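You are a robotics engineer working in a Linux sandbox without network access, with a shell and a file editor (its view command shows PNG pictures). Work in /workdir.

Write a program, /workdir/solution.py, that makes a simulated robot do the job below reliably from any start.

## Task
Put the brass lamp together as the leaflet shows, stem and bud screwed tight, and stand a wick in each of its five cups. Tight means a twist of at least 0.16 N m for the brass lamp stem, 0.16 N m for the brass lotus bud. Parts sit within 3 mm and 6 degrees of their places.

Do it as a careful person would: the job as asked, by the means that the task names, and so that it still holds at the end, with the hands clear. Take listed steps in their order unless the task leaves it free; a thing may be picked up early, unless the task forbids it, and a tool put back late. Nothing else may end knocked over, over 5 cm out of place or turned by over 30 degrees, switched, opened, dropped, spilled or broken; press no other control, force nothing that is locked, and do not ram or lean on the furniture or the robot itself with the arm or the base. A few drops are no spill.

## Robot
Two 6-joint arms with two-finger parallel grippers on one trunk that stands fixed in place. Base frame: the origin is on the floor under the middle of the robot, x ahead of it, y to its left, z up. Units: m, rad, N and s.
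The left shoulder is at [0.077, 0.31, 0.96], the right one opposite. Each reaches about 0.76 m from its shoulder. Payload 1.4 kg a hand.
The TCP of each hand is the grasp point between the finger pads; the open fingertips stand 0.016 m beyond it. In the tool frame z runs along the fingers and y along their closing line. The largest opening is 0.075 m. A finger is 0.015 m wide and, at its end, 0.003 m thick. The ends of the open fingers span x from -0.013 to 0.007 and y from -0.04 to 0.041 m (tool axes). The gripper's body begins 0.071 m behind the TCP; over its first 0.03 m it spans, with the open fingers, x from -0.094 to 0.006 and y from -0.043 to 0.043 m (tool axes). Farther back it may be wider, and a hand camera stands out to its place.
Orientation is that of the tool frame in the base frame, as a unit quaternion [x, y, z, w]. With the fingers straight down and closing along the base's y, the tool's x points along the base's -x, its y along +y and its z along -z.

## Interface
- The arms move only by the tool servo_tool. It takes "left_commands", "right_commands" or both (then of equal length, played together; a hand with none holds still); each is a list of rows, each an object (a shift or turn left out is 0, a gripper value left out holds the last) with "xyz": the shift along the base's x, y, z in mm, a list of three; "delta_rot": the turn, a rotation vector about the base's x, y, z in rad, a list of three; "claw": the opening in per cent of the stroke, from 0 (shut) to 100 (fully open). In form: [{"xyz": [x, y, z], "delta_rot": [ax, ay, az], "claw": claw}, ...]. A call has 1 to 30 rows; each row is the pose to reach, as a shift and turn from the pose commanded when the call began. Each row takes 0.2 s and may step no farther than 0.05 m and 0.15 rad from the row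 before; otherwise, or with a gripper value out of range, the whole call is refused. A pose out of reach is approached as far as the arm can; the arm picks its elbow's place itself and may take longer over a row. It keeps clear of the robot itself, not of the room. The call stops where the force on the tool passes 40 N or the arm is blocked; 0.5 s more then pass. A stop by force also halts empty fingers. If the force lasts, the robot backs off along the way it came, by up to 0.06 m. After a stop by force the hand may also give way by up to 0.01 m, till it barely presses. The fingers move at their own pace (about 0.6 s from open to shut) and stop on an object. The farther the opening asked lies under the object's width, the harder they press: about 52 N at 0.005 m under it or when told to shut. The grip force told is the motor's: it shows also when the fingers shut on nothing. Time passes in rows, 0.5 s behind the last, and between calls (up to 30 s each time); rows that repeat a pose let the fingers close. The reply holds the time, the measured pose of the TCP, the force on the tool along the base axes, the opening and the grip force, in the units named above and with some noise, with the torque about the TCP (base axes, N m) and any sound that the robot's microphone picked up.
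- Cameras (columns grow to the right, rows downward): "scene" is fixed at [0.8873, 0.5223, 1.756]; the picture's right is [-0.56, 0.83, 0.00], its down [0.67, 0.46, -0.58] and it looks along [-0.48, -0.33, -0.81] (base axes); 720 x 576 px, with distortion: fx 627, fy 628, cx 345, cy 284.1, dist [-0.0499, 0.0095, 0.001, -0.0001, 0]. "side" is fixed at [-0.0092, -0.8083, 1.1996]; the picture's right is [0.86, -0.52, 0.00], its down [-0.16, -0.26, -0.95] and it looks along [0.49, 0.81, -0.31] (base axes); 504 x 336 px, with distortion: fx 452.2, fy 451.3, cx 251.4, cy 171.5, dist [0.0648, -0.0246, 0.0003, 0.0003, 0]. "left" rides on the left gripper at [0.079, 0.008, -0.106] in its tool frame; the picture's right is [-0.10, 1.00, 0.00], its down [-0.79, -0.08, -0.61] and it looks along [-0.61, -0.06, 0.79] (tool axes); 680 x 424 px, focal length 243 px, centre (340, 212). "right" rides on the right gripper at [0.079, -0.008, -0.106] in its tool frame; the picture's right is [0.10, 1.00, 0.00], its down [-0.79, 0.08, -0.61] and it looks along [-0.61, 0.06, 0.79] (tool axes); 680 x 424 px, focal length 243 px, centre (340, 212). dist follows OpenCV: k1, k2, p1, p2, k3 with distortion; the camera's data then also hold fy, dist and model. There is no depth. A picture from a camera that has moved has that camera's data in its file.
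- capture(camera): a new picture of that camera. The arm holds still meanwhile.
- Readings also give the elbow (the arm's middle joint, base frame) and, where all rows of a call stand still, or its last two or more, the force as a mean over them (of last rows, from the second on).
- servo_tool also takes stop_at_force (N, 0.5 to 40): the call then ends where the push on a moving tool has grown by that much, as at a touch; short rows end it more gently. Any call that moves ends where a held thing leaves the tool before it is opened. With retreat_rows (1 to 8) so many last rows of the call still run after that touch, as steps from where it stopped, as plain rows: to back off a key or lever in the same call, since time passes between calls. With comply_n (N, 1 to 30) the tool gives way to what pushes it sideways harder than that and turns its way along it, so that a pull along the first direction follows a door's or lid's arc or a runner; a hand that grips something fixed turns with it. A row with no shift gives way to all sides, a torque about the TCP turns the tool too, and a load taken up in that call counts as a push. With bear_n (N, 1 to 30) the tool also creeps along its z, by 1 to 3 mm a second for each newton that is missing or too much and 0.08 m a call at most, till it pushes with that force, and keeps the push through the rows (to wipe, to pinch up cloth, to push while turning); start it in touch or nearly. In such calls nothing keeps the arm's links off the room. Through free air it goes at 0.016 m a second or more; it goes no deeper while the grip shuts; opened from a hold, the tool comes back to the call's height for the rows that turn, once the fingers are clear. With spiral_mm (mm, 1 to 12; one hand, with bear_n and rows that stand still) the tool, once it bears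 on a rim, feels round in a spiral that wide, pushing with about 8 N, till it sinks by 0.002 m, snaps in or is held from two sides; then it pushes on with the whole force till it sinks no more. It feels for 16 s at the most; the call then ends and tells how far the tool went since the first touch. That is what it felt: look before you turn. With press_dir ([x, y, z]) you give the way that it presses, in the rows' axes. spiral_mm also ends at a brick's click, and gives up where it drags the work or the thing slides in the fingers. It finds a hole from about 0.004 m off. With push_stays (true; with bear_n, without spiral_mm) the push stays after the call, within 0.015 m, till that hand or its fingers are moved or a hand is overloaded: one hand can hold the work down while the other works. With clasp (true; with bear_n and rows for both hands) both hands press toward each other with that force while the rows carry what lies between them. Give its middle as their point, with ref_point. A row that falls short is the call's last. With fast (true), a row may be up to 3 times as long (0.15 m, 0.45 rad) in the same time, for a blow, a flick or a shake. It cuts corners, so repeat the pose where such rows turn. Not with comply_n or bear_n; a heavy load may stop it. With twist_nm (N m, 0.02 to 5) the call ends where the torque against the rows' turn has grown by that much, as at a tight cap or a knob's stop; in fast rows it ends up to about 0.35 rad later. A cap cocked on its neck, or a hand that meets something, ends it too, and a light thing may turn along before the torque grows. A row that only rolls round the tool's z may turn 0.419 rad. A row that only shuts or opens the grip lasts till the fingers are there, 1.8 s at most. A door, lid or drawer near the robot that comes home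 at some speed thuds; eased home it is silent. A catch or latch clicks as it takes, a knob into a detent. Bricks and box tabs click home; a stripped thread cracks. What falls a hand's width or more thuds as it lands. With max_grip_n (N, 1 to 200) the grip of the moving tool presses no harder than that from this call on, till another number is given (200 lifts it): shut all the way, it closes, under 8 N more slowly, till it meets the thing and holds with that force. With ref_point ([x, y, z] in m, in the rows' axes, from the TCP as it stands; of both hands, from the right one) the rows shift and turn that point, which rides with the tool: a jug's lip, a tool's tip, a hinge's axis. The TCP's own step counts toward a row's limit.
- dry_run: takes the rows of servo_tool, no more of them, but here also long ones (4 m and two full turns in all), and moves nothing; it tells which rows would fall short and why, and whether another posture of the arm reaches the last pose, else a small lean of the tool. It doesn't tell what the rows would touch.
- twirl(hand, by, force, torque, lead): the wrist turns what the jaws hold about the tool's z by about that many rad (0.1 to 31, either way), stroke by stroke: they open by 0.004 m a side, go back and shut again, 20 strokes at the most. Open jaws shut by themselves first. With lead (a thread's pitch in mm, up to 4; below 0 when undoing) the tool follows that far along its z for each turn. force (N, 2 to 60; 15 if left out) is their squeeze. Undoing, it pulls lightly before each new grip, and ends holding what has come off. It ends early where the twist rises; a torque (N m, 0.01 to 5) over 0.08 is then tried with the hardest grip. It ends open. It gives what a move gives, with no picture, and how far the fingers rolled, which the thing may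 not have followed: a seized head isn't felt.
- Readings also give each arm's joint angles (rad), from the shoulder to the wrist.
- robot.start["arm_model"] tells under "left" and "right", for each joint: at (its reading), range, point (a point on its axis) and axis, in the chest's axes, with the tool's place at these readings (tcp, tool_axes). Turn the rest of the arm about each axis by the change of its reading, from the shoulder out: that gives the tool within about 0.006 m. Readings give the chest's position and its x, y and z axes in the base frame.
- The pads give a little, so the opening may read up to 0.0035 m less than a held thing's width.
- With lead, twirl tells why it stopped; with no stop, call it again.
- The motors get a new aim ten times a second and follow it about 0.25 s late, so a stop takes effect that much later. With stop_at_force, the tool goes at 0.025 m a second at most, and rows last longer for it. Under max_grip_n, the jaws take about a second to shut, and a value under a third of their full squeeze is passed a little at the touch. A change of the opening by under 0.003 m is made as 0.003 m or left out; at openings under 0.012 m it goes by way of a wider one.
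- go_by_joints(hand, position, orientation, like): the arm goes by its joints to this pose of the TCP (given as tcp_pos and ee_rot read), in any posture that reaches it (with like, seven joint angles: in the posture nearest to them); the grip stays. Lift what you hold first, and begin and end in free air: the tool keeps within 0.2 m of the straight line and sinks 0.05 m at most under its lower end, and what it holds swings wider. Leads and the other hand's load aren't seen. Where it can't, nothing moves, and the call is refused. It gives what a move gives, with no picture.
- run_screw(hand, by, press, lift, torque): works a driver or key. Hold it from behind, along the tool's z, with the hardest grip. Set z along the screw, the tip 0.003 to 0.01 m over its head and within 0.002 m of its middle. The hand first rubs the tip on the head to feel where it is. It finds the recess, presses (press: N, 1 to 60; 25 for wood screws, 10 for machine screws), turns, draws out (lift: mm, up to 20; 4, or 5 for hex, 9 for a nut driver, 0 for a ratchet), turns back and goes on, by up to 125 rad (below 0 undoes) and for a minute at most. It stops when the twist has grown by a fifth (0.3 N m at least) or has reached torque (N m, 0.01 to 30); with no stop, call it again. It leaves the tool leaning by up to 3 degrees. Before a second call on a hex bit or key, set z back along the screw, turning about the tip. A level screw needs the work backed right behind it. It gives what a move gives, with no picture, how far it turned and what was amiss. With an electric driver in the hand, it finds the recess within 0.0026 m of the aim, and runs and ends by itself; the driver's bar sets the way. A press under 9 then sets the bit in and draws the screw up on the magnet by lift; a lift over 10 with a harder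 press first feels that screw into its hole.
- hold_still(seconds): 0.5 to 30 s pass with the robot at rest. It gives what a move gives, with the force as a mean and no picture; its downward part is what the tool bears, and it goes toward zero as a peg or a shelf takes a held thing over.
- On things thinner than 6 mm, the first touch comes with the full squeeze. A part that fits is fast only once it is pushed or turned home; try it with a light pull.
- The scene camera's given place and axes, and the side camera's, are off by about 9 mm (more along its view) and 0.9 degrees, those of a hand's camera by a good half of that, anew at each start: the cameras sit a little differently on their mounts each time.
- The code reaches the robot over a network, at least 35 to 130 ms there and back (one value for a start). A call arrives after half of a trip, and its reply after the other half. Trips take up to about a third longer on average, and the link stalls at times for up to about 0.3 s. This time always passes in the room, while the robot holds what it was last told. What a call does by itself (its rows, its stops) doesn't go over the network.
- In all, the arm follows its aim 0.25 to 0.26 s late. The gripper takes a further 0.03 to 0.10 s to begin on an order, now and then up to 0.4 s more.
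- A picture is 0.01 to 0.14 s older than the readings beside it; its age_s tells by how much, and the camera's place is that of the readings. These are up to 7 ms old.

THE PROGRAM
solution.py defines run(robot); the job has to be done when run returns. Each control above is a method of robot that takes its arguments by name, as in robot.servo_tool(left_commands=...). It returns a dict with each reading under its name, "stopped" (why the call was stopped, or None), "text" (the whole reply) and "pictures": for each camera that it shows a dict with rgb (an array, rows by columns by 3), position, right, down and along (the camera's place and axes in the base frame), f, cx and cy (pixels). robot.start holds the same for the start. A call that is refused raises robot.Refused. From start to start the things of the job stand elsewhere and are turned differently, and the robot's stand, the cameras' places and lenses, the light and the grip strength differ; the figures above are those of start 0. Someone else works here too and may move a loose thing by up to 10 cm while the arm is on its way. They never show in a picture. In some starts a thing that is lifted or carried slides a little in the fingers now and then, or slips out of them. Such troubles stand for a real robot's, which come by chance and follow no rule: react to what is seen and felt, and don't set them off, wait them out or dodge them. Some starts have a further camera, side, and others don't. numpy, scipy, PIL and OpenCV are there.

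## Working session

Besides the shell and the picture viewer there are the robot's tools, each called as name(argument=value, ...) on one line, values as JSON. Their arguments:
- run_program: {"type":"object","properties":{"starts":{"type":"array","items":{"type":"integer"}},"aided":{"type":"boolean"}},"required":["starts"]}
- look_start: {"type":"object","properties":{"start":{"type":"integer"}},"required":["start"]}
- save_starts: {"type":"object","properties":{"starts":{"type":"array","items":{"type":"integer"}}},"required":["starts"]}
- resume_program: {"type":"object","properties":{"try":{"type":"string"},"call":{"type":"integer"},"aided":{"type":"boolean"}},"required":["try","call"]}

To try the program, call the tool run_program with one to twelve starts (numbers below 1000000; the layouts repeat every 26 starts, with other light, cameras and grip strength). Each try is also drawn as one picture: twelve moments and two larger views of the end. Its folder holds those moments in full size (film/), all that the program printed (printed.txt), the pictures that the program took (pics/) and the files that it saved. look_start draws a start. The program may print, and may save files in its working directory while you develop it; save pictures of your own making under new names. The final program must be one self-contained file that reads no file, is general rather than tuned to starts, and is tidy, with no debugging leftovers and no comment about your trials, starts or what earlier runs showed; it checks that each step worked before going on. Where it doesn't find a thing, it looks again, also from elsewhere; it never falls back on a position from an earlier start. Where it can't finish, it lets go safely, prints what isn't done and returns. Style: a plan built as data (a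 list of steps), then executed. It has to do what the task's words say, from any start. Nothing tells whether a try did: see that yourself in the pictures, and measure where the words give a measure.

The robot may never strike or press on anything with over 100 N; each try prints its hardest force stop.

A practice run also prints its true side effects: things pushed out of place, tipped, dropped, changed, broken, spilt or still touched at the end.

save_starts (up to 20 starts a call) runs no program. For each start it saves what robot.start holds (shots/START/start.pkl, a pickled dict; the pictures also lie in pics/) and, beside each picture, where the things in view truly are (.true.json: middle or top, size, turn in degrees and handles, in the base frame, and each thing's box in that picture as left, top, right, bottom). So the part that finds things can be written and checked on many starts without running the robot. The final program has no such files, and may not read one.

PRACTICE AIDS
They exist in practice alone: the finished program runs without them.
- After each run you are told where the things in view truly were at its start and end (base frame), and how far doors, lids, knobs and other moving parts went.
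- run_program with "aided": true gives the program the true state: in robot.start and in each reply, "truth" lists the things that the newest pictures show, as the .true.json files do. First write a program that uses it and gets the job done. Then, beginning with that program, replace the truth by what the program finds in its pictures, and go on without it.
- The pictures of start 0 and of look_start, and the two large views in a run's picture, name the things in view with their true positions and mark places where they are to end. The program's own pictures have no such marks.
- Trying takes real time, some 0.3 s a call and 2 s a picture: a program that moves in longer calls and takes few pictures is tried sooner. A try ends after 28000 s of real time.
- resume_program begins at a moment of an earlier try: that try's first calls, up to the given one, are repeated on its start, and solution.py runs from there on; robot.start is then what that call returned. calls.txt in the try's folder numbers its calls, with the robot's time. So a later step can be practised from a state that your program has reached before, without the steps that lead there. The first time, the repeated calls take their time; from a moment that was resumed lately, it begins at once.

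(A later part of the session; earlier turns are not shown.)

```bash
cd /workdir && cat dev/src/20_view.py dev/src/30_calibration.py
```

```text
# ---------------------------------------------------------------- pictures

# The right gripper in its tool frame, in mm; the left one mirrors it.  On a finger, y counts
# outward from the pad.
FINGER_TIP = [(7, 0, 16), (7, 2.5, 16), (-7, 0, 16), (-7, 2.5, 16), (-14, 0, 10), (7, 7.8, -13), (7, 0, -13), (-29, 0, -13)]
FINGER_ROOT = [(7, 7.8, -13), (7, 0, -13), (-29, 0, -13), (7, 24.5, -54), (7, 25, -72), (7, 0, -72), (-62, 0, -66),
               (-62, 25, -72)]
CARRIAGE = [(x, y, z) for x in (7, -30) for y in (25, -43) for z in (-64, -74)]
HOUSING = [(x, y, z) for x in (6, -94) for y in (43, -43) for z in (-71, -135)]
FINGER_EDGES = [((-17.0, 0.95, 6), (-37.4, 0.95, -26), (-1, 0, 1)),  # from, to, outward
                ((6.65, 4.25, 6), (6.75, 8.1, -15), (0, 1, 0)),
                ((6.9, 11.8, -23), (7.05, 21.75, -47), (0, 1, 0))]
CARRIAGE_EDGE = ((6.75, -24, -64.25), (6.75, -36, -64.25), (0, 0, 1))
SPOT = 4.0  # pixels: the radius of the round spots that are sought at each level of shrinking


def on_finger(points, finger, opening):
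    """Tool-frame places of points that ride on the finger at +y (1) or -y (-1)."""
    return (np.asarray(points, float) * MM + (0, opening / 2, 0)) * (1, finger, 1)


def smooth(image, sigma):
    return cv2.GaussianBlur(image.astype(np.float32), (0, 0), sigma)


def sample(image, pixels):
    """The image's values between its pixels."""
    flat = np.asarray(pixels, np.float32).reshape(-1, 2)
    grid = np.pad(flat, ((0, -len(flat) % 512 + 512), (0, 0))).reshape(-1, 512, 2)
    values = cv2.remap(image, grid, None, cv2.INTER_LINEAR, borderMode=cv2.BORDER_REPLICATE)
    return values.reshape((-1,) + image.shape[2:])[:len(flat)].reshape(np.shape(pixels)[:-1] + image.shape[2:])


def paint_hull(mask, pixels, value=1):
    corners = cv2.convexHull(np.int32(np.clip(pixels, -2000, 2000).reshape(-1, 2) * 8))
    cv2.fillConvexPoly(mask, corners, value, cv2.LINE_8, 3)


def peaks(curves):
    """Place (in samples) and height of each curve's highest point."""
    rows, top = np.arange(len(curves)), curves[:, 1:-1].argmax(1) + 1
    left, middle, right = (curves[rows, top + k] for k in (-1, 0, 1))
    return top + np.clip(0.5 * (left - right) / np.minimum(left - 2 * middle + right, -1e-9), -1, 1), middle


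class View:
    """A hand camera's picture together with the state of the arm that took it."""

    def __init__(self, arm, picture):
        self.arm, self.rgb, self.width = arm, np.asarray(picture["rgb"]), arm.width
        self.lens = np.array([[picture["f"], 0, picture["cx"] - 0.5], [0, picture["f"], picture["cy"] - 0.5], [0, 0, 1]])
        self.reading = arm.joints - arm.offset
        self.tweak, self.spots, self.held = np.zeros(6), {}, arm.held
        self.update()

    def as_from(self, joints):
        """The same picture, as if the arm had stood at these angles."""
        view = copy(self)
        view.reading = joints - self.arm.offset
        view.update()
        return view

    def update(self):
        """Take over the arm's present calibration."""
        self.joints = self.reading + self.arm.offset + self.tweak
        self.tool = self.arm.forward(self.joints)
        self.camera = self.tool @ self.arm.mount
        self.eye, self.matrix = self.camera[:3, 3], self.lens @ inverse(self.camera)[:3]
        self.load = [self.held.moved(self.tool)] if self.held else []

    def project(self, points):
        """Pixels of points in the base frame; those behind the camera land outside the picture."""
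        local = points @ self.matrix[:, :3].T + self.matrix[:, 3]
        return np.where(local[..., 2:] > 0.005, local[..., :2] / np.maximum(local[..., 2:], 0.005), -999)

    def silhouette(self, *bodies):
        """Mask of convex bodies given in the tool frame."""
        mask = np.zeros(self.rgb.shape[:2], np.uint8)
        for body in bodies:
            paint_hull(mask, self.project(transform(self.tool, body)))
        return mask

    def finger_mask(self, finger):
        return self.silhouette(*(on_finger(body, finger, self.width) for body in (FINGER_TIP, FINGER_ROOT)))

    @cached_property
    def clear(self):
        """1 where the picture shows something else than the gripper."""
        gripper = self.silhouette(on_finger(CARRIAGE, self.arm.side, self.width), np.array(HOUSING) * MM)
        mask = 1 - cv2.dilate(gripper | self.finger_mask(1) | self.finger_mask(-1), np.ones((5, 5)))
        return np.pad(mask[2:-2, 2:-2], 2)

    def shows(self, pixels):
        return sample(self.clear, np.round(pixels)) > 0

    @cached_property
    def colour(self):
        """Log colours with the grey gripper taken as neutral: brightness, redness and yellowness."""
        grey = np.median(self.rgb[-60:, 260:420], (0, 1)) + 6
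        red, green, blue = np.moveaxis(np.log((smooth(self.rgb, 0.6) + 6) / grey), 2, 0)
        return np.dstack([(red + green + blue) / 3, red - green, green - blue]).astype(np.float32)

    @cached_property
    def tones(self):
        """The same as plain differences, whose edges lie where the picture's do."""
        grey = np.median(self.rgb[-60:, 260:420], (0, 1))
        red, green, blue = np.moveaxis(smooth(self.rgb, 0.7) / grey, 2, 0)
        return np.dstack([(red + green + blue) / 3, red - green, green - blue]).astype(np.float32)

    @cached_property
    def likeness(self):
        """How much each pixel has the colour of cotton, and of brass."""
        bright, red, yellow = np.moveaxis(self.colour, 2, 0)
        ramp = lambda values, low, high: np.float32(np.clip((values - low) / (high - low), 0, 1))
        return ramp(yellow, 0.38, 0.22) * ramp(red, -0.2, -0.08) * ramp(bright, -0.2, 0.2), ramp(yellow, 0.3, 0.5) * ramp(red, -0.05, 0.05)

    def on_sphere(self, rays, level):
        """Pixels in the shrunk stereographic picture, where balls look round right to the edge."""
        return (2 * self.lens[0, 0] * rays[:, :2] / (norm(rays) + rays[:, 2])[:, None] + (260, 190)) * 2 ** (-level / 2)

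    def roundness(self, level, brass):
        """At each pixel of that picture, how far edges go round it and the colour within is right."""
        if (level, brass) not in self.spots:
            shrink = 2 ** (level / 2)
            flat = (np.dstack(np.meshgrid(np.arange(0, 520, shrink), np.arange(0, 380, shrink))) - (260, 190)) / (2 * self.lens[0, 0])
            pixels = 2 * flat / np.maximum(1 - (flat ** 2).sum(2, keepdims=True), 0.1) * self.lens[0, 0] + self.lens[:2, 2]
            redraw = lambda image: sample(smooth(image, 0.5 * shrink), pixels)
            colour = redraw(self.colour) * np.float32((0.5, 0.5, 1) if brass else (1, 2, 2))
            slopes = cv2.Sobel(colour, -1, 1, 0) / 8 + 1j * cv2.Sobel(colour, -1, 0, 1) / 8
            edges = (slopes ** 2).sum(2) / ((abs(slopes) ** 2).sum(2) + (0.05 if brass else 0.025) ** 2)
            offsets = np.arange(-6, 7) + 1j * np.arange(-6, 7)[:, None] + 1e-9
            ring = np.exp(-(abs(offsets) - SPOT) ** 2) * (offsets / abs(offsets)) ** 2
            response = sum(cv2.filter2D(np.float32(part(edges)), -1, part(ring)) for part in (np.real, np.imag)) / abs(ring).sum()
            self.spots[level, brass] = np.float32(response * smooth(redraw(self.likeness[brass]), SPOT / 2.5))
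        return self.spots[level, brass]


# ---------------------------------------------------------------- calibration

MOUNT_DOUBT = np.r_[[4.5 * MM] * 3, [0.35 * DEG] * 3]
CELL, CORNER, CELLS = 1.5 * MM, np.array([0.2, -0.7, TABLE]), (800, 330)  # the map of the counter


def find_fingers(arm, views):
    """Place the hand's camera by the outline of its fingers; gives the weights of that place."""
    image = smooth(np.mean([view.rgb for view in views], (0, 3)), 0.7)
    edges = [(edge, finger) for edge in FINGER_EDGES for finger in (-1, 1)] + [(CARRIAGE_EDGE, arm.side)]
    line = lambda shifted: np.concatenate([on_finger(np.linspace(*edge[:2], 12) + shifted(*np.array(edge)), finger, views[0].width)
                                           for edge, finger in edges])
    points, ahead, outside = line(lambda a, b, out: 0), line(lambda a, b, out: unit(b - a)), line(lambda a, b, out: out)

    def project(places, mount):
        local = transform(inverse(mount), places) @ views[0].lens.T
        return local[..., :2] / local[..., 2:]

    nominal = arm.mount
    normals = unit(project(ahead, nominal) - project(points, nominal))[:, ::-1] * (1, -1)
    normals *= np.sign(((project(outside, nominal) - project(points, nominal)) * normals).sum(1))[:, None]
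    shifts = np.mgrid[-18:19:1.5, -12:13, -18:19:1.5].reshape(3, -1).T * MM
    trials = project(points - shifts[:, None], nominal)
    rise = sample(image, trials + 2.5 * normals) - sample(image, trials - 2.5 * normals)
    arm.mount = shift(*shifts[np.clip(rise, -30, 30).sum(1).argmax()]) @ nominal
    for reach in (5, 3, 2, 2):
        pixels, steps = project(points, arm.mount), np.arange(-reach, reach + 0.1, 0.5)
        across = pixels[:, None] + steps[:, None] * normals[:, None]
        place, height = peaks(sample(image, across + 0.7 * normals[:, None]) - sample(image, across - 0.7 * normals[:, None]))
        miss = place / 2 - reach
        slope = np.array([((project(points, nudged(arm.mount, 1e-5 * e)) - pixels) * normals).sum(1) / 1e-5 for e in np.eye(6)])
        weighted = slope * (height > 6) / (1 + (2 * miss / reach) ** 2) / 0.4 ** 2
        weights = weighted @ slope.T + np.diag(MOUNT_DOUBT ** -2)
        pull = weighted @ miss - twist_between(nominal, arm.mount) / MOUNT_DOUBT ** 2
        arm.mount = nudged(arm.mount, np.linalg.solve(weights, pull))
    return weights


def rays_through(view, pixels):
    return unit(np.c_[pixels, np.ones(len(pixels))] @ np.linalg.inv(view.lens).T)


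def match_features(views):
    """Rows of two view numbers, a ray in each view toward the same feature, and their doubt."""
    detector, features, rows = cv2.SIFT_create(2000, contrastThreshold=0.02), [], []
    for view in views:
        grey = np.uint8(smooth(view.rgb.mean(2), 0.5))
        keys, words = detector.detectAndCompute(grey, cv2.erode(view.clear, np.ones((9, 9))))
        features.append((rays_through(view, np.array([key.pt for key in keys]) - 0.25),
                         np.sqrt(words / words.sum(1, keepdims=True)), np.array([key.size for key in keys])))
    for (i, (rays, words, sizes)), (j, (other_rays, other_words, other_sizes)) in combinations(enumerate(features), 2):
        gaps = 1 - words @ other_words.T
        best, (least, second) = gaps.argmin(1), np.partition(gaps, 1, 1)[:, :2].T
        for k in np.flatnonzero((gaps.argmin(0)[best] == np.arange(len(best))) & (least < 0.5 * second)):
            rows.append([i, j, *rays[k], *other_rays[best[k]], 0.7e-3 + 0.115e-3 * (sizes[k] + other_sizes[best[k]])])
    return np.reshape(rows, (-1, 9))


def spread_out(view, half):
    """The counter's grain as seen from above, where a patch of it is in view, and its blur."""
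    ground = np.array([[0, CELL, CORNER[0]], [CELL, 0, CORNER[1]], [0, 0, CORNER[2]], [0, 0, 1]])
    cols, rows = np.meshgrid(*(np.arange(2 * count) / 2 - 0.25 for count in CELLS))
    places = CORNER + CELL * np.dstack([rows, cols, 0 * rows])
    pixels = view.project(places)
    shrink = lambda image: cv2.resize(np.float32(image), CELLS, interpolation=cv2.INTER_AREA)
    bright, _, yellow = np.moveaxis(shrink(sample(view.colour, pixels)), 2, 0)
    rays = places[::2, ::2] - view.eye
    blur = rays @ view.camera[:3, 2] * norm(rays) / -rays[..., 2] / view.lens[0, 0]
    bare = (shrink(view.shows(pixels)) == 1) & (blur < 3.2 * MM) & (smooth(yellow, 1) < 0.17) & (bright > 0.25)
    bare = cv2.erode(np.uint8(bare), np.ones((7, 7)))
    average = lambda sigma: smooth(bright * bare, sigma) / (smooth(bare, sigma) + 1e-6)
    grain = np.clip(average(1) - average(4), -0.06, 0.06) * bare
    return grain, cv2.blur(np.float32(bare), (2 * half + 1,) * 2) > 0.97, blur, view.matrix @ ground


def match_counter(views, reach, half=13, step=14):
    """Rows as from match_features, for patches of the bare counter."""
    maps, rows = [spread_out(view, half) for view in views], []
    for (i, (grain, bare, blur, warp)), (j, (other, other_bare, other_blur, other_warp)) in combinations(enumerate(maps), 2):
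        wide, grid = half + reach, np.zeros_like(bare)
        grid[wide + 5 * i % step:-wide:step, wide + 5 * j % step:-wide:step] = True
        for row, col in np.argwhere(grid & bare & other_bare):
            cut = lambda image, size: image[row - size:row + size + 1, col - size:col + size + 1]
            scores = cv2.matchTemplate(cut(other, wide), cut(grain, half), cv2.TM_CCOEFF_NORMED)
            _, top, _, (x, y) = cv2.minMaxLoc(scores)
            if top < 0.6 or not 0 < min(x, y) <= max(x, y) < 2 * reach:
                continue
            near = scores[y - 1:y + 2, x - 1:x + 2]
            skew = (near[0, 2] + near[2, 0] - near[0, 0] - near[2, 2]) / 4
            bend = np.array([[3 * top - near[1].sum(), skew], [skew, 3 * top - near[:, 1].sum()]])
            if np.linalg.eigvalsh(bend)[0] > 0.015:
                found = np.linalg.solve(2 * bend, [near[1, 2] - near[1, 0], near[2, 1] - near[0, 1]]) + (col + x - reach, row + y - reach)
                rows.append([i, j, *np.linalg.solve(views[i].lens, warp @ (col, row, 1)),
                             *np.linalg.solve(views[j].lens, other_warp @ (*found, 1)),
                             0.1 * MM + 0.15 * np.hypot(blur[row, col], other_blur[row, col])])
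    return np.reshape(rows, (-1, 9))


def feature_misses(eyes, rays):
    """The angle by which two rays fail to meet."""
    across = np.cross((eyes[:, 1] - eyes[:, 0])[:, None], rays)
    return (across[:, 0] * rays[:, 1]).sum(1, keepdims=True) / np.sqrt((across ** 2).sum((1, 2)))[:, None]


def counter_misses(eyes, rays):
    """How far apart two rays strike the counter."""
    spots = eyes + rays * (TABLE - eyes[..., 2:]) / rays[..., 2:]
    return (spots[:, 0] - spots[:, 1])[:, :2]


def calibrate(arms, views):
    """Find the joints' offsets and the cameras' mounts that make the views agree."""
    mounts = [(find_fingers(arm, [view for view in views if view.arm is arm]), arm.mount) for arm in arms]
    priors = linalg.block_diag(*[linalg.block_diag(np.eye(6) / (2 * DEG) ** 2, weights) for weights, _ in mounts],
                               np.eye(6 * len(views)) / (0.05 * DEG) ** 2)

    def adjust(evidence, tolerance):
        cameras = np.array([view.camera for view in views])
        moves = np.zeros((len(views), 6, len(priors)))
        for i, view in enumerate(views):
            first = 12 * arms.index(view.arm)
            moves[i, :, first:first + 6] = moves[i, :, 24 + 6 * i:30 + 6 * i] = view.arm.jacobian(view.joints, view.eye)
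            moves[i, :, first + 6:first + 12] = linalg.block_diag(view.tool[:3, :3], view.tool[:3, :3])
        moves = moves.reshape(-1, len(priors))
        state = [np.r_[arm.offset, twist_between(mount, arm.mount)] for arm, (_, mount) in zip(arms, mounts)]
        weights, pull = priors, priors @ np.concatenate(state + [view.tweak for view in views])
        for misses, rows in evidence:
            pairs = rows[:, :2].astype(int)
            eyes = cameras[pairs, :3, 3]
            rays = np.einsum("nkij,nkj->nki", cameras[pairs, :3, :3], rows[:, 2:8].reshape(-1, 2, 3))
            miss = misses(eyes, rays) / rows[:, 8:]
            slope = np.zeros(miss.shape + (6 * len(views),))
            for k, nudge in enumerate(1e-6 * np.eye(12).reshape(12, 2, 6)):
                moved = misses(eyes + nudge[:, :3], rays + np.cross(nudge[:, 3:], rays)) / rows[:, 8:]
                slope[np.arange(len(rows)), :, 6 * pairs[:, k // 6] + k % 6] = (moved - miss) / 1e-6
            trust = np.repeat(0.2 / (1 + (norm(miss) / tolerance) ** 2) ** 2, miss.shape[1])
            slope = slope.reshape(miss.size, len(moves)) @ moves
            weights, pull = weights + (slope.T * trust) @ slope, pull + slope.T @ (trust * miss.ravel())
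        step = -np.linalg.solve(weights, pull).reshape(-1, 6)
        for k, arm in enumerate(arms):
            arm.offset, arm.mount = arm.offset + step[2 * k], nudged(arm.mount, step[2 * k + 1])
        for view, tweak in zip(views, step[4:]):
            view.tweak = view.tweak + tweak
            view.update()
        note("adjust", tolerance, len(miss), (norm(miss) < 2).sum())
        return weights

    for view in views:
        view.update()
    features = (feature_misses, match_features(views))
    for tolerance in np.geomspace(60, 2.5, 16):
        adjust([features], tolerance)
    for reach, tolerances in ((8, (8, 6, 4, 3, 2.5)), (3, (2.5,) * 3)):
        patches = (counter_misses, match_counter(views, reach))
        for tolerance in tolerances:
            weights = adjust([features, patches], tolerance)
    return features, patches, weights
```

```bash
cd /workdir && cat dev/src/40_shapes.py dev/src/50_scene.py
```

```text
# ---------------------------------------------------------------- the parts' shapes

class Lathe:
    """A round body, from its profile: (radius, height) in mm, from the bottom over the side to the top."""
    GRAIN, RIM = 0.5 * MM, 90 * MM

    def __init__(self, *profile):
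        self.profile = np.array(profile, float) * MM
        section = np.vstack([self.profile, (self.profile * (-1, 1))[::-1]]) if self.profile[0, 0] == 0 else self.profile
        inside = np.zeros(np.int32((self.profile.max(0) + 2 * self.RIM) / self.GRAIN)[::-1], np.uint8)
        cv2.fillPoly(inside, [np.int32((section + self.RIM) / self.GRAIN * 8)], 1, cv2.LINE_8, 3)
        self.gaps = np.float32(self.GRAIN * (ndimage.distance_transform_edt(1 - inside) - ndimage.distance_transform_edt(inside)))
        runs = np.diff(self.profile, axis=0)
        self.lengths, self.normals = norm(runs), unit(runs)[:, ::-1] * (1, -1)

    def distance(self, points):
        x, y, z = np.moveaxis(points, -1, 0)
        return sample(self.gaps, (np.stack([np.hypot(x, y), z], -1) + self.RIM) / self.GRAIN)

    @staticmethod
    def place(sections, angles):
        return np.c_[sections[:, 0] * np.cos(angles), sections[:, 0] * np.sin(angles), sections[:, 1]]

    def stations(self, spacing):
        """Points along the profile, with the normals there."""
        counts = np.maximum(np.round(self.lengths / spacing), 1).astype(int)
        runs = np.repeat(np.arange(len(counts)), counts)
        shares = np.concatenate([(np.arange(count) + 0.5) / count for count in counts])[:, None]
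        return self.profile[runs] * (1 - shares) + self.profile[runs + 1] * shares, self.normals[runs]

    @staticmethod
    def round_about(radii, spacing):
        """Numbers of circles and angles on them, evenly spaced."""
        counts = np.ceil(2 * np.pi * radii / spacing).astype(int)
        return np.repeat(np.arange(len(radii)), counts), np.concatenate([np.arange(count) * 2 * np.pi / max(count, 1) for count in counts])

    def skin(self, spacing):
        sections, _ = self.stations(spacing)
        circles, angles = self.round_about(sections[:, 0], spacing)
        return self.place(sections[circles], angles)

    def outline(self, eye, spacing):
        """Points where the surface turns away from the eye, and the surface's normals there."""
        x, y, height = eye
        away, bearing = np.hypot(x, y), np.arctan2(y, x)
        sections, normals = self.stations(spacing)
        cosines = (sections[:, 0] * normals[:, 0] - normals[:, 1] * (height - sections[:, 1])) / (normals[:, 0] * away + 1e-12)
        flank = (abs(cosines) < 1) & (normals[:, 0] > 0)
        swings = np.arccos(cosines[flank])
        circles, angles = self.round_about(self.profile[1:-1, 0], spacing)
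        rims, below, above = self.profile[1:-1][circles], self.normals[:-1][circles], self.normals[1:][circles]
        sight = np.c_[away * np.cos(angles), np.full(len(angles), height)] - rims
        lower, upper = (sight * below).sum(1), (sight * above).sum(1)
        edge = (lower * upper < 0) & (below[:, 0] * above[:, 1] > below[:, 1] * above[:, 0])
        blend = unit(below * abs(upper)[:, None] + above * abs(lower)[:, None])
        angles = bearing + np.r_[swings, -swings, angles[edge]]
        return (self.place(np.r_[sections[flank], sections[flank], rims[edge]], angles),
                self.place(np.r_[normals[flank], normals[flank], blend[edge]], angles))


class Shape:
    """A kind of part, made of round bodies at their poses.  Its frame lies in the middle of its underside."""

    def __init__(self, name, bodies, core, weight=0.0, width=0.0, holds=(), brass=True):
        self.name, self.weight, self.width, self.brass = name, weight, width * MM, brass
        self.bodies = bodies if isinstance(bodies, list) else [(bodies, np.eye(4))]
        self.core_radius, self.core = np.array(core) * MM  # its roundest feature, and how high that lies
        self.holds = np.array(holds) * MM  # where the pads may take it: height, and how far the tips reach beyond
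        self.skin = np.concatenate([transform(pose, body.skin(6 * MM)) for body, pose in self.bodies])
        self.height = max(pose[2, 3] + pose[2, 2] * body.profile[:, 1].max() for body, pose in self.bodies)
        self.radius, self.middle = norm(self.skin[:, :2]).max(), np.array([0, 0, self.height / 2])
        self.reach = norm(self.skin - self.middle).max()

    def distance(self, points):
        return np.min([body.distance((points - pose[:3, 3]) @ pose[:3, :3]) for body, pose in self.bodies], 0)

    def outline(self, eye, spacing):
        pieces = [(body.outline((eye - pose[:3, 3]) @ pose[:3, :3], spacing), pose) for body, pose in self.bodies]
        return (np.concatenate([transform(pose, points) for (points, _), pose in pieces]),
                np.concatenate([normals @ pose[:3, :3].T for (_, normals), pose in pieces]))


CUPS = turn("z", np.arange(5) * 72 * DEG) @ shift(46 * MM)
FOOT = Shape("foot", Lathe((0, 0), (58, 0), (58, 6), (51, 7), (45, 9.5), (41.4, 19.4), (32, 24.7), (18.3, 30.8), (10.5, 33), (10, 37),
                           (15, 39), (14.5, 42), (3.6, 42), (3.6, 68), (0, 68)), core=(55, 8), weight=11.0, width=7.5, holds=[(58, 10)])
DISH = Shape("dish", Lathe((5, 0), (45.3, 0), (53.4, 5.7), (59.9, 9.6), (59.3, 11.3), (52, 7.5), (44, 3), (13, 3), (12.2, 14), (5, 14), (5, 0)),
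             core=(56, 10), weight=1.55, width=25, holds=[(9.5, 4.5), (11.5, 4.5), (11.5, 3)])
STEM = Shape("stem", Lathe((0, 0), (12.8, 0), (12.7, 11.2), (8.2, 16.1), (8, 21.7), (11.6, 26.4), (13.1, 34.6), (13.4, 44.5), (10.3, 55.7),
                           (7.3, 71.3), (7.9, 76.4), (11, 79.2), (7.2, 82.2), (7.2, 86.8), (11.7, 96), (12, 99), (3.6, 99), (3.6, 127), (0, 127)),
             core=(14, 42), weight=2.8, width=26, holds=[(94, 14), (40, 12)])
HUB = Lathe((4.4, 0), (11.8, 0), (11.8, 16), (4.4, 16), (4.4, 0))
CUP = Lathe((0, 0), (9.6, 0), (11.7, 3.5), (13.8, 9.4), (12, 9.4), (9, 2.5), (0, 2.5))
SPOKE = Lathe((0, 0), (3.3, 0), (3.3, 26), (0, 26))
RING = Shape("ring", [(HUB, np.eye(4))] + [(CUP, cup) for cup in CUPS]
             + [(SPOKE, cup @ shift(-11 * MM, 0, 1.9 * MM) @ turn("y", -90 * DEG)) for cup in CUPS],
             core=(13, 8), weight=1.05, width=24, holds=[(11.5, 5), (13.5, 4.5)])
BUD = Shape("bud", Lathe((0, 0), (11.9, 0), (11.9, 4), (7.8, 8), (11.9, 13.3), (13.6, 18.5), (13.8, 27), (10.5, 35.6), (4.8, 44.4), (0, 53.2)),
            core=(14, 22), weight=1.0, width=27, holds=[(23, 10), (23, 6), (23, 3), (23, 1.5), (7, 5)])
WICK = Shape("wick", Lathe((0, 0), (5.9, 0), (7.2, 3.2), (7.3, 9), (6.9, 13.6), (3.3, 20.6), (1.7, 25.5), (0.8, 31), (0, 31)),
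             core=(7.7, 9), weight=0.0, width=14.5, holds=[(11.5, 5), (12, 3), (13, 1.5), (17, 1.2)], brass=False)


@dataclass(eq=False)
class Part:
    shape: Shape
    pose: np.ndarray
    match: float = 0.0  # the share of its outline that the last pictures bore out
    tries: int = 0

    @property
    def middle(self):
        return transform(self.pose, self.shape.middle)

    @property
    def reach(self):
        return self.shape.reach

    @property
    def brass(self):
        return self.shape.brass

    @property
    def skin(self):
        return transform(self.pose, self.shape.skin)

    @property
    def tilt(self):
        return np.arccos(np.clip(self.pose[2, 2], -1, 1))

    def distance(self, points):
        return self.shape.distance(transform(inverse(self.pose), points))

    def moved(self, by):
        return Part(self.shape, by @ self.pose, self.match)


STANDING = np.r_[10 * MM, 10 * MM, 1.5 * MM, 0.004, 0.004, 0.2]  # doubts about a part's place and turn
ANYHOW = np.r_[10 * MM, 10 * MM, 10 * MM, 0.4, 0.4, 0.4]


def visible_outline(part, view, others=()):
    """The outline's points in the view, their pixels, the outward direction there, and how well each should show."""
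    eye = transform(inverse(part.pose), view.eye)
    away = norm(eye - part.shape.middle)
    points, normals = part.shape.outline(eye, max(1.5 * MM, 3 * away / view.lens[0, 0], part.shape.radius / 16))
    points, normals = transform(part.pose, points), normals @ part.pose[:3, :3].T
    pixels, outward = view.project(points), unit(normals @ view.camera[:3, :2])
    steps = np.r_[np.geomspace(2 * MM, max(away - 0.04, 0.05), 40), -np.geomspace(2 * MM, 0.2, 20)]
    sight = (points + 0.8 * MM * normals)[:, None] + unit(view.eye - points)[:, None] * steps[:, None]
    worth = 1.0 * (view.shows(pixels + 2 * outward) & view.shows(pixels - 2 * outward) & (sight[:, 0, 2] > TABLE + 0.5 * MM))
    for thing in (part, *others, *(held for held in view.load if held.shape is not part.shape)):
        if norm(np.cross(thing.middle - view.eye, unit(part.middle - view.eye))) < thing.reach + part.reach:
            seen = worth > 0
            met = thing.distance(sight[seen]) < np.maximum(0.05 * abs(steps) - 1.5 * MM, 0)
            alike = met[:, 40:].any(1) & (thing.brass == part.brass)
            worth[seen] = np.minimum(worth[seen], np.where(met[:, :40].any(1), 0, np.where(alike, 0.2, 1)))
    seen = worth > 0
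    return points[seen], pixels[seen], outward[seen], worth[seen], worth.sum() / max(len(seen), 1)


def find_edges(view, pixels, outward, reach, brass):
    """How far along the outward direction the picture's edge lies, and how plain it is."""
    steps = np.arange(-reach - 1, reach + 1.1, 0.5)
    across = sample(view.tones, pixels[:, None] + steps[:, None] * outward[:, None])
    change = (across[:, :-2] - across[:, 2:]) / (across[..., :1].mean(1, keepdims=True) + 0.3)
    if brass:
        strength = np.hypot(0.3 * change[..., 0], np.maximum(change[..., 2] + 0.5 * change[..., 1], 0))
    else:
        strength = norm(change * (1, 2, 2))
    place, height = peaks(strength * (1 - 0.5 * (steps[1:-1] / (reach + 0.5)) ** 2))
    return steps[1] + place / 2, height


def fit_outline(part, views, doubt, others=(), reaches=(5, 3, 2, 2)):
    """Move the part, within the doubt about its middle and its turn, till its outline lies on the views' edges."""
    centred = shift(*part.shape.middle)
    start = part.pose @ centred
    prior = np.diag(np.asarray(doubt, float) ** -2) if np.ndim(doubt) == 1 else doubt
    weights, part.match = prior, 0.0
    for reach in reaches:
        weights, pull, hits, count = prior.copy(), -prior @ twist_between(start, part.pose @ centred), 0, 0
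        for view in views:
            points, pixels, outward, worth, _ = visible_outline(part, view, others)
            if len(points) < 6:
                continue
            miss, plain = find_edges(view, pixels, outward, reach, part.shape.brass)
            push = np.array([((view.project(points + 1e-5 * e) - pixels) * outward).sum(1) / 1e-5 for e in np.eye(3)]).T
            slope = np.c_[push, np.cross(points - part.middle, push)]
            trust = worth * np.minimum(plain / 0.04, 1) ** 2 / (1 + (2.5 * miss / reach) ** 2) ** 2
            weighted = slope.T * trust / 0.5 ** 2
            own, own_pull = weighted @ slope, weighted @ miss
            # each view's own place is a little unsure, which caps what it can tell
            spread = own[:, :3] @ np.linalg.inv(own[:3, :3] + np.eye(3) / (0.4 * MM) ** 2)
            weights, pull = weights + own - spread @ own[:3], pull + own_pull - spread @ own_pull[:3]
            hits, count = hits + worth @ (np.minimum(plain / 0.04, 1) * np.clip(2 - abs(miss) / 0.7, 0, 1)), count + worth.sum()
        part.pose = nudged(part.pose @ centred, np.linalg.solve(weights, pull)) @ inverse(centred)
        part.match = hits / (count + 4)
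    return weights


# ---------------------------------------------------------------- finding things

BOARD_SIZE = np.array([0.23, 0.31])
PEG = np.array([0.07, -0.115, 0.0])  # on the board, where the stem is kept
TRUNK = np.array([(-9, -9, 0), (0.157, 9, 0.925)])


def box_distance(points, low, high):
    beyond = np.array([np.maximum(low[k] - points[..., k], points[..., k] - high[k]) for k in range(3)], np.float32)
    return np.sqrt((np.maximum(beyond, 0) ** 2).sum(0)) + np.minimum(beyond.max(0), 0)


def parts_distance(points, parts):
    gaps = np.ones(points.shape[:-1])
    for part in parts:
        near = box_distance(points, part.middle, part.middle) < part.reach + 0.06
        gaps[near] = np.minimum(gaps[near], part.distance(points[near]))
    return gaps


def floor_plan(views, height, step):
    """Places at this height, and the colours that the views mostly show there (nan: not seen)."""
    places = grid((0.12, -0.55, height), (0.85, 0.4, height), step)[:, :, 0]
    layers = []
    for view in views:
        pixels = view.project(places)
        seen = view.shows(pixels) & (unit(view.eye - places)[..., 2] > 0.45)
        layers.append(np.where(seen[..., None], sample(view.colour, pixels), np.nan))
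    layers = np.sort(layers, 0)
    return places, np.take_along_axis(layers, np.isfinite(layers).sum(0, keepdims=True) // 3, 0)[0]


def find_board(views, step=2 * MM):
    """The pose of the wooden parts board, by its yellow against the counter."""
    places, colours = floor_plan(views, BOARD, step)
    yellow = np.float32(np.clip(np.nan_to_num(colours[..., 2], nan=0.12), 0.08, 0.26))
    around, best = grid((-0.21, -0.21, 0), (0.21, 0.21, 0), step)[:, :, 0], (-np.inf, None)
    for yaw in np.arange(-20, 20.1, 0.5) * DEG:
        edge = (abs(transform(turn("z", -yaw), around))[..., :2] - BOARD_SIZE / 2).max(-1)
        band = -np.clip(edge / step, -1, 1) * np.exp(-(edge / (8 * MM)) ** 2)
        _, top, _, (col, row) = cv2.minMaxLoc(cv2.filter2D(yellow, -1, np.float32(band - abs(band) * band.sum() / abs(band).sum())))
        if top > best[0]:
            best = top, shift(*places[row, col]) @ turn("z", yaw)
    return best[1]


def find_mat(views, board):
    """A pose on the floor under the front edge of the dark mat, behind the middle of the board."""
    places, colours = floor_plan(views, MAT, 2 * MM)
    near = np.isfinite(colours[..., 0]) & (abs(places - board[:3, 3] - (0.13, 0, 0)) < (0.05, 0.3, 1)).all(-1)
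    places, bright = places[near], colours[near][:, 0]
    bright = np.sign(bright - np.percentile(bright, (10, 80)).mean())
    poses = (shift(*board[:2, 3]) @ turn("z", np.arange(-6, 6.1, 0.25) * DEG)[:, None] @ shift(np.arange(105, 160) * MM)).reshape(-1, 4, 4)
    return min(poses, key=lambda pose: bright @ ((places - pose[:3, 3]) @ pose[:3, 0] > 0))


def round_spots(shape, views, places):
    """How well the views show, at each place, a round thing of the size and colour of the shape's core."""
    total, count = np.zeros(len(places)), np.zeros(len(places))
    for view in views:
        local = transform(inverse(view.camera), places)
        scale = 2 * view.lens[0, 0] / np.maximum(norm(local) + local[:, 2], 1e-3)
        levels = np.round(2 * np.log2(scale * shape.core_radius / SPOT)).astype(int)
        seen = view.shows(view.project(places)) & (levels >= -1)
        for level in np.unique(levels[seen]):
            chosen = seen & (levels == level)
            total[chosen] += sample(view.roundness(level, shape.brass), view.on_sphere(local[chosen], level))
        count += seen
    return total / (count + 1.5)


def guesses(shape, core, ground):
    """Poses to try for a part whose core is at this place, each with whether it stands on the ground."""
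    yaws = np.arange(0, 72, 12) * DEG if shape is RING else [0.0]
    for yaw in yaws:
        if abs(core[2] - shape.core - ground) < max(6 * MM, shape.core):
            yield shift(*core[:2], ground) @ turn("z", yaw), True
    tilts = ((40, 6), (92, 20 if shape is STEM else 10)) if shape.height > shape.radius * 2 else ((0, 1), (18, 5))
    for tilt, count in tilts:
        for heading in np.arange(count) * 2 * np.pi / count:
            for yaw in yaws[::2]:
                yield shift(*core) @ turn("z", heading) @ turn("y", tilt * DEG) @ turn("z", yaw - heading) @ shift(z=-shape.core), False


def best_views(part, views, others, count):
    worth = [visible_outline(part, view, others)[3].sum() / norm(view.eye - part.middle) for view in views]
    return [views[i] for i in np.argsort(worth)[::-1][:count] if worth[i] > 0]


def search(shape, views, places, scene, wanted):
    """Parts of this shape whose cores lie among the places, the best matches first."""
    scores, found = round_spots(shape, views, places), []
    if shape is RING:
        hubs, cups = np.argsort(scores)[-1500:], transform(turn("z", np.arange(0, 72, 4) * DEG), CUPS[:, :3, 3])
        around = round_spots(shape, views, (places[hubs, None, None] + cups).reshape(-1, 3))
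        scores[hubs] += 2 * around.reshape(len(hubs), -1, 5).mean(2).max(1)
    for _ in range(2 * wanted + 5):
        core, score = places[scores.argmax()], scores.max()
        if score < 0.1 or sum(part.match > 0.78 for part in found) >= wanted:
            break
        scores[norm(places - core) < max(12 * MM, shape.core_radius / 3)] = 0
        others = scene.screens() + found
        near = best_views(Part(shape, shift(*core) @ shift(z=-shape.core)), views, others, 7)
        trials = [(Part(shape, pose), STANDING if stands else ANYHOW) for pose, stands in guesses(shape, core, scene.ground(core))]
        for part, doubt in trials:
            fit_outline(part, near[:5], doubt, reaches=(10, 6, 4) if shape.radius > 0.03 else (6, 4))
        trials = sorted(trials, key=lambda trial: -trial[0].match - 0.1 * (trial[1] is STANDING))[:4]
        for part, doubt in trials:
            fit_outline(part, near, doubt, others)
        part = max(trials, key=lambda trial: trial[0].match + 0.05 * (trial[1] is STANDING))[0]
        note("spot", shape.name, core, "%.2f" % score, "%.2f" % part.match, "%.0f" % (part.tilt / DEG), "%.2f" % colour_share(part, near))
        if part.match > 0.55 and colour_share(part, near) > 0.6 and scene.holds(part):
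            found = [other for other in found if other.distance(part.skin).min() > -2 * MM or other.match > part.match]
            if all(other.distance(part.skin).min() > -2 * MM for other in found):
                found.append(part)
                scores[part.distance(places) < 3 * MM] = 0
    return sorted(found, key=lambda part: -part.match)[:wanted]


def colour_share(part, views):
    """How much of the part shows in its proper colour."""
    pixels = [view.project(part.skin) for view in views]
    shares = [sample(view.likeness[part.shape.brass], spots)[view.shows(spots)] for view, spots in zip(views, pixels)]
    return np.concatenate(shares + [[0.0]]).mean()


def brassy_places(shape, pose, views, reach=0.13, count=8):
    """Poses round the given one where the views show brass all over the shape."""
    offsets = grid((-reach, -reach, 0), (reach, reach, 0), 5 * MM).reshape(-1, 3)
    skins = transform(pose, shape.skin[::8]) + offsets[:, None]
    shown = [(view.shows(pixels), sample(view.likeness[True], pixels)) for view in views for pixels in [view.project(skins)]]
    scores = sum((seen * brass).sum(1) for seen, brass in shown) / (sum(seen.sum(1) for seen, _ in shown) + 0.1 * skins.shape[1])
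    for _ in range(count):
        best = offsets[scores.argmax()]
        scores[norm(offsets - best) < 12 * MM] = 0
        yield shift(*best) @ pose


class Board:
    """The wooden parts board; its frame lies in the middle of its top."""
    reach, brass = norm(BOARD_SIZE) / 2, None

    def __init__(self, pose):
        self.pose, self.middle = pose, pose[:3, 3]

    def distance(self, points):
        return box_distance(transform(inverse(self.pose), points), np.r_[-BOARD_SIZE / 2, -0.1], np.r_[BOARD_SIZE / 2, 0])


class Scene:
    """Where the parts lie, and what else stands in the way."""

    def __init__(self, board, mat):
        self.board, self.mat, self.parts = Board(board), mat, []
        self.fixtures = {"counter": np.array([(-9, -9, 0), (9, 9, TABLE)]),  # boxes in the mat's frame
                         "mat": np.array([(0, -9, 0), (9, 9, MAT)]),
                         "figures": np.array([(0.04, -9, 0), (9, 9, 0.93)]),
                         "display": np.array([(0.145, -9, 0), (9, 9, 1.4)]),
                         "sponge": np.array([(-0.235, -9, 0), (9, -0.42, 0.785)]),
                         "leaflet": np.array([(-0.26, 0.42, 0), (9, 9, 1.02)])}

    def mind_leaflet(self, foot):
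        """The leaflet stands beyond the board and the foot."""
        self.fixtures["leaflet"][0, 1] = max(0.375, transform(inverse(self.mat), foot.middle)[1] + 0.09)

    def over_counter(self, points):
        """How far the points are behind the counter's front edge."""
        return transform(inverse(self.mat), points)[..., 0] + 0.27

    def ground(self, point):
        on_board = self.board.distance(np.r_[point[:2], TABLE]) < 0
        return BOARD if on_board else TABLE if transform(inverse(self.mat), point)[0] < 0 else MAT

    def distance(self, points, parts):
        """How far the points are from the fixtures and from these parts; exact only nearby."""
        local = transform(inverse(self.mat), points)
        return np.min([self.board.distance(points), parts_distance(points, parts), box_distance(points, *TRUNK)]
                      + [box_distance(local, *box) for box in self.fixtures.values()], 0)

    def without(self, *parts):
        return [part for part in self.parts if part not in parts]

    def screens(self, *parts):
        """What may hide these parts."""
        return self.without(*parts) + [Board(shift(z=-2 * MM) @ self.board.pose)]

    def holds(self, part):
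        """Whether a part could rest there: on something, and in nothing."""
        return -5 * MM < self.distance(part.skin, self.without(part)).min() < 6 * MM

    def places_for(self, shape, centre, reach):
        """Where the core of such a part could be, on the counter or on another part, within reach of the centre."""
        step, above = max(2.5 * MM, shape.core_radius / 8), max(shape.core, shape.core_radius / 3) + 8 * MM
        low, high = centre[:2] - reach, centre[:2] + reach
        places = [grid((*low, TABLE + 4 * MM), (*high, BOARD + above), step)]
        places += [grid(np.r_[np.maximum(part.skin.min(0)[:2], low), max(BOARD + above, part.skin[:, 2].min())],
                        np.r_[np.minimum(part.skin.max(0)[:2], high), part.skin[:, 2].max() + above], step) for part in self.parts]
        places = np.concatenate([block.reshape(-1, 3) for block in places])
        gaps = self.distance(places, self.parts)
        return places[(gaps > min(shape.core, shape.core_radius) / 2) & (gaps < shape.core + 6 * MM)]
```

```bash
cd /workdir && cat dev/src/60_planning.py dev/src/65_paths.py
```

```text
# ---------------------------------------------------------------- planning

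def filled(corners, spacing):
    """Evenly spaced points in the hull of the corners, beginning with those."""
    kept = np.array(corners, float)
    for ends in combinations(corners, 2):
        for point in np.linspace(*ends, 40):
            if norm(kept - point).min() > spacing:
                kept = np.r_[kept, [point]]
    return kept


HAND_SPHERES = np.array(  # centre and radius in mm, and the finger that each rides on
    [(x, finger * y, z, radius, finger) for finger in (1, -1)
     for body, spacing, radius in ((FINGER_TIP, 4.5, 0), (FINGER_ROOT, 12, 2)) for x, y, z in filled(body, spacing)]
    + [(*point, 7, 0) for point in filled(HOUSING, 27)] + [(20, 0, -115, 27, 0), (50, 0, -115, 27, 0)])
LEANS, BEARINGS = np.arange(-135, 136, 15) * DEG, np.arange(0, 360, 10) * DEG
FINGER_ROOM = 10 * MM  # the jaws open by this much more than a part is wide
RUN_UP, LIFT = 50 * MM, 40 * MM  # the straight stretches of the empty and of the loaded hand
RELAY_COST = 4.0


def arm_spheres(arm, joints, opening, load=np.zeros((0, 3))):
    """Centres and radii of spheres that cover the hand, its camera, its load (tool-frame points) and the forearm."""
    frames = arm.frames(joints)
    camera = transform(arm.mount, grid((-10, -10, -10), (10, 10, -10), 20).reshape(-1, 3) * MM)
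    tool, (elbow, wrist, hand) = frames[-1], (frames[k][..., None, :3, 3] for k in (2, 3, 4))
    spread = HAND_SPHERES[:, 4:] * (tool[..., :3, 1] * np.reshape(opening, (-1, 1)) / 2)[..., None, :]
    centres = [transform(tool, HAND_SPHERES[:, :3] * MM) + spread, transform(tool, camera), transform(tool, load),
               hand, wrist + (elbow - wrist) * np.linspace(0, 1, 6)[:, None]]
    return np.concatenate(centres, -2), MM * np.r_[HAND_SPHERES[:, 3], [16] * 4, [0] * len(load), [45] * 7]


def grip_table(*rows):
    """Ways to hold a part: the tool's pose in the part's frame, the width between the pads, and how poor the grip is."""
    return np.rec.array(list(rows), dtype=[("pose", float, (4, 4)), ("width", float), ("cost", float)])


def grips_on(shape):
    rows = []
    for height, beyond in shape.holds:
        cost = (2.7 * MM / beyond) ** 2 + ((height - shape.holds[0, 0]) / shape.height) ** 2
        for aside in (-4 * MM, 0, 4 * MM):
            pad = FINGERS_DOWN @ shift(aside, 0, beyond - 16 * MM)
            rows += [(shift(z=height) @ turn("y", -lean) @ pad, shape.width, cost + 100 * abs(aside) + 0.5 * (lean - 0.2) ** 2) for lean in LEANS]
    if shape is BUD:  # end to end, where its sides can't be reached
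        rows += [(shift(*shape.middle) @ turn("x", way * 90 * DEG) @ FINGERS_DOWN @ shift(z=-12 * MM), shape.height, 3.0) for way in (1, -1)]
    palm = np.array([(-94, -43, -135), (7, 43, -62)]) * MM
    return grip_table(*(row for row in rows if box_distance(transform(inverse(row[0]), shape.skin), *palm).min() > 5 * MM))


def stances(arm, scene, part, grips, others, lift=LIFT):
    """Tool poses round the part, for each grip and bearing, and their costs (infinite where they won't do)."""
    poses = part.pose @ turn("z", BEARINGS) @ grips.pose[:, None]
    path = [poses] + [pose for share in (1, 0.4) for pose in (poses @ shift(z=-share * RUN_UP), shift(z=share * lift) @ poses)]
    joints, slack = arm.backward(np.array(path))
    slack = slack.min(0)
    able = (slack > 0.04) & (transform(poses, np.r_[[arm.mount[:3, 3]], np.array(HOUSING) * MM])[..., 2].min(-1) > TABLE)
    room, neighbours = np.ones((2, *able.shape))
    for stage in joints:
        centres, radii = arm_spheres(arm, stage[able], grips.width[able.nonzero()[0]] + FINGER_ROOM)
        room[able] = np.minimum(room[able], (scene.distance(centres, [part]) - radii).min(-1))
        neighbours[able] = np.minimum(neighbours[able], (parts_distance(centres, others) - radii).min(-1))
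        able &= (room > -1.5 * MM) & (neighbours > 0)  # a fingertip may brush the ground
    short = lambda value, enough: np.maximum(1 - value / enough, 0) ** 2
    costs = (3 * short(room, 3 * MM) + 2 * short(neighbours, 12 * MM) + 1.5 * short(slack, 0.4) + 4 * short(slack, 0.15)
             + 0.15 * (joints[0, ..., 4:] ** 2).sum(-1))
    return poses, np.where(able, costs, np.inf)


def best_stances(arm, scene, part, grips, others):
    poses, costs = stances(arm, scene, part, grips, others)
    return poses[np.arange(len(grips)), costs.argmin(1)], costs.min(1)


@dataclass
class Route:
    """One carry: which arm takes the part at which tool pose, and where it puts it."""
    cost: float
    arm: Arm = None
    width: float = 0.0
    take: np.ndarray = None
    goal: np.ndarray = None
    give: np.ndarray = None


class Options:
    """The grips with which the arms can hold a part where it is, and the best tool pose for each."""

    def __init__(self, arms, scene, part, others):
        self.scene, self.shape, self.others, self.grips = scene, part.shape, others, grips_on(part.shape)
        self.choices = {arm: best_stances(arm, scene, part, self.grips, others) for arm in arms}

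    def to(self, goal):
        best = Route(np.inf)
        for arm, (takes, costs) in self.choices.items():
            costs = costs + self.grips.cost
            for batch in np.array_split(np.argsort(costs), len(costs) // 20 + 1):
                if costs[batch[0]] < best.cost - 0.2:
                    gives, more = best_stances(arm, self.scene, Part(self.shape, goal), self.grips[batch], self.others)
                    k = (costs[batch] + more).argmin()
                    route = Route(costs[batch[k]] + more[k], arm, self.grips.width[batch[k]], takes[batch[k]], goal, gives[k])
                    best = min(best, route, key=lambda route: route.cost)
        return best


def resting_places(scene, part, others):
    """Poses in which the part could be put down for a while, on the board and clear of everything."""
    radius = max(part.shape.radius, part.reach if part.shape in (BUD, WICK) else 0)
    inset = BOARD_SIZE / 2 - min(radius, 0.03) - 10 * MM
    spots = transform(scene.board.pose, grid((*-inset, 0), (*inset, 0), 10 * MM).reshape(-1, 3))
    room = np.minimum(scene.distance(spots + 0.06 * UP, []) + 0.05, parts_distance(spots + 8 * MM * UP, others))
    room = np.minimum(room, norm(spots - transform(scene.board.pose, PEG))) - radius
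    worth, poses = np.where(room > 6 * MM, 3 * np.minimum(room, 0.05) - norm(spots - (0.3, 0, BOARD)), -np.inf), []
    while np.isfinite(worth.max()) and len(poses) < 3:
        poses.append(shift(*spots[worth.argmax()]))
        worth[norm(spots - poses[-1][:3, 3]) < 0.07] = -np.inf
    if part.shape in (BUD, WICK) and poses:
        lying = shift(z=part.shape.radius) @ turn("z", np.arange(8) * 45 * DEG) @ turn("y", 90 * DEG) @ shift(z=-part.shape.core)
        poses += list(poses[0] @ lying)
    return poses


def plan_route(arms, scene, part, goals):
    """The carry to one of the goals, or to a resting place from which another grip or the other arm does better."""
    others = scene.without(part)
    start = Options(arms, scene, part, others)
    routes = [start.to(goal) for goal in goals]
    if min(route.cost for route in routes) > RELAY_COST + 3:
        ends = [Options(arms, scene, Part(part.shape, goal), others) for goal in sorted(goals, key=lambda goal: goal[0, 3])[:2]]
        for pose in resting_places(scene, part, others):
            routes.append(start.to(pose))
            if np.isfinite(routes[-1].cost):
                routes[-1].cost += min(end.to(pose).cost for end in ends) + RELAY_COST
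    return min(routes, key=lambda route: route.cost)


def plan_strokes(arms, scene, part):
    """The arm, the tool's first pose and the angle of a long clockwise stroke about the part's axis."""
    grips = grips_on(part.shape)
    grips = grips[grips.pose[:, 2, 2] < -0.7]  # a leaning hand drags the lamp about
    others, best = scene.without(part), (np.inf,)
    for arm in arms:
        poses, costs = stances(arm, scene, part, grips, others, lift=0.0)
        for length in range(4, 19):
            runs = (np.arange(len(BEARINGS))[:, None] - np.arange(length + 1)) % len(BEARINGS)
            totals = costs[:, runs].max(2) + (2 * grips.cost + 12 * grips.pose[:, 2, 2])[:, None] + 40 / length
            grip, first = np.unravel_index(totals.argmin(), totals.shape)
            if totals[grip, first] < best[0]:
                best = totals[grip, first], arm, poses[grip, first], length * BEARINGS[1]
    if len(best) == 1:
        raise Trouble(f"there is no way to turn the {part.shape.name}")
    return best[1:]


def plan_giving(arm, scene, goals):
    """The best of the goals for the part as it sits in the hand: its number, and the tool's pose there."""
    grips, best = grip_table((inverse(arm.held.pose), arm.width, 0.0)), (np.inf,)
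    for k, goal in enumerate(goals):
        for rise in np.arange(5) * MM:  # the fingers may need it let go a little higher
            poses, costs = best_stances(arm, scene, Part(arm.held.shape, shift(z=rise) @ goal), grips, scene.parts)
            if costs[0] + rise / (1.5 * MM) < best[0]:
                best = costs[0] + rise / (1.5 * MM), k, poses[0]
    if len(best) == 1:
        raise Trouble(f"the {arm.held.shape.name} can't be put down in this grip")
    return best[1:]


# ---------------------------------------------------------------- paths and viewpoints

MARGIN = 12 * MM


def clearances(arm, scene, joints, opening):
    """The spheres of the arm and its load in these postures, and how far each keeps from everything."""
    centres, radii = arm_spheres(arm, joints, opening, arm.held.skin[::3] if arm.held else np.zeros((0, 3)))
    gaps = scene.distance(centres, scene.parts) - radii
    if arm.held:  # should it slip out, it is to fall on the counter
        gaps[:, 0] = np.minimum(gaps[:, 0], scene.over_counter(centres[:, 0]))
    return centres, gaps


def plan_path(arm, scene, goal, opening, chance):
    """Postures from the present one to the goal, with free straight moves between them."""
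    ends = np.array([arm.joints, goal])
    end_centres, end_gaps = clearances(arm, scene, ends, opening)

    def free(joints):
        centres, gaps = clearances(arm, scene, joints, opening)
        allowed = (end_gaps - MM + 0.2 * norm(centres[:, None] - end_centres)).min(1)
        return (gaps > np.minimum(allowed, MARGIN)).all(1)

    @cache
    def passable(i, j):
        steps = np.linspace(nodes[i], nodes[j], int(5 * lengths[i, j]))
        return free(steps[3::6]).all() and free(steps).all()

    nodes = ends
    shares, rises, backs = np.reshape(np.meshgrid([0, 0.5, 1], [0.02, 0.05, 0.1, 0.16, 0.22], [0, 0.04, 0.1]), (3, -1))
    for spread in (0, 0.15, 0.3, 0.5):
        blends = ends[0] + shares[:, None] * (ends[1] - ends[0]) + chance.normal(0, spread, (len(shares), 6))
        joints, slack = arm.backward(shift(z=rises) @ arm.forward(blends) @ shift(z=-backs))
        nodes = np.r_[nodes, joints[(slack > 0.05) & free(joints)]]
        tips = arm.forward(nodes)[:, :3, 3]
        lengths = norm(tips[:, None] - tips) / 0.04 + norm(nodes[:, None] - nodes) / 0.3 + 3
        links = lengths.copy()
        while (before := shortest_path(links, indices=0, return_predecessors=True)[1])[1] >= 0:
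            chain = [1]
            while chain[0]:
                chain.insert(0, before[chain[0]])
            blocked = next((pair for pair in zip(chain, chain[1:]) if not passable(*sorted(pair))), None)
            if blocked is None:
                return nodes[chain]
            links[blocked] = links[blocked[::-1]] = np.inf
    raise Trouble("there is no free path")


def eased(arm, postures):
    """Joint angles, one for each servo row, that begin and end each stretch gently."""
    path = []
    for start, end in zip(postures, postures[1:]):
        way = twist_between(arm.forward(start), arm.forward(end))
        rows = int(1.5 * max(norm(way[:3]) / 0.04, norm(way[3:]) / 0.13, abs(end - start).max() / 0.13)) + 2
        path += [start + (end - start) * (1 - np.cos(np.pi * row / rows)) / 2 for row in range(1, rows + 1)]
    return path


def plan_vantage(arm, scene, part, near, eyes, chance, lowest=0.0):
    """A tool pose round the one given that shows the part well, and from another side than these eyes."""
    pivot, view, screens = shift(*part.middle), View(arm, arm.picture), scene.screens(part)
    window = view.clear * (1 - view.silhouette(arm.held.skin)) if arm.held else view.clear
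    marks = part.skin[::len(part.skin) // 40 + 1]
    for spread in (1, 1.6, 2.5):
        swings, nudges = spread * chance.normal(size=(2, 1500, 6)) * [[(0, 0, 0, 0.3, 0.3, 0.5)], [(0.025,) * 3 + (0.2,) * 3]]
        poses = nudged(pivot, swings) @ inverse(pivot) @ nudged(near, nudges)
        joints, slack = arm.backward(poses)
        shown = sample(window, np.round(view.project(transform(view.tool @ inverse(poses), marks)))).mean(1)
        sights = (poses @ arm.mount)[:, :3, 3] - part.middle
        apart = norm(unit(sights)[:, None] - unit(np.reshape(eyes, (-1, 3)) - part.middle)).min(1, initial=0.6)
        worth = (0.2 + apart) * np.minimum(max(0.15, 2 * part.reach) / norm(sights), 1) / (1 + 0.1 * norm(joints - arm.joints))
        best = np.argsort(-worth * shown * (slack > 0.1) * (poses[:, 2, 3] > lowest))[:250]
        best = best[(slack[best] > 0.1) & (poses[best, 2, 3] > lowest)]
        best = best[clearances(arm, scene, joints[best], arm.width)[1].min(1, initial=1) > MARGIN + 8 * MM][:24]
        shares = np.array([visible_outline(part, view.as_from(joints[k]), screens)[4] for k in best])
        if len(best) > 3 and shares.max() > 0.1:
            return poses[best[(worth[best] * shares).argmax()]]
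    raise Trouble(f"there is no view of the {part.shape.name}")
```

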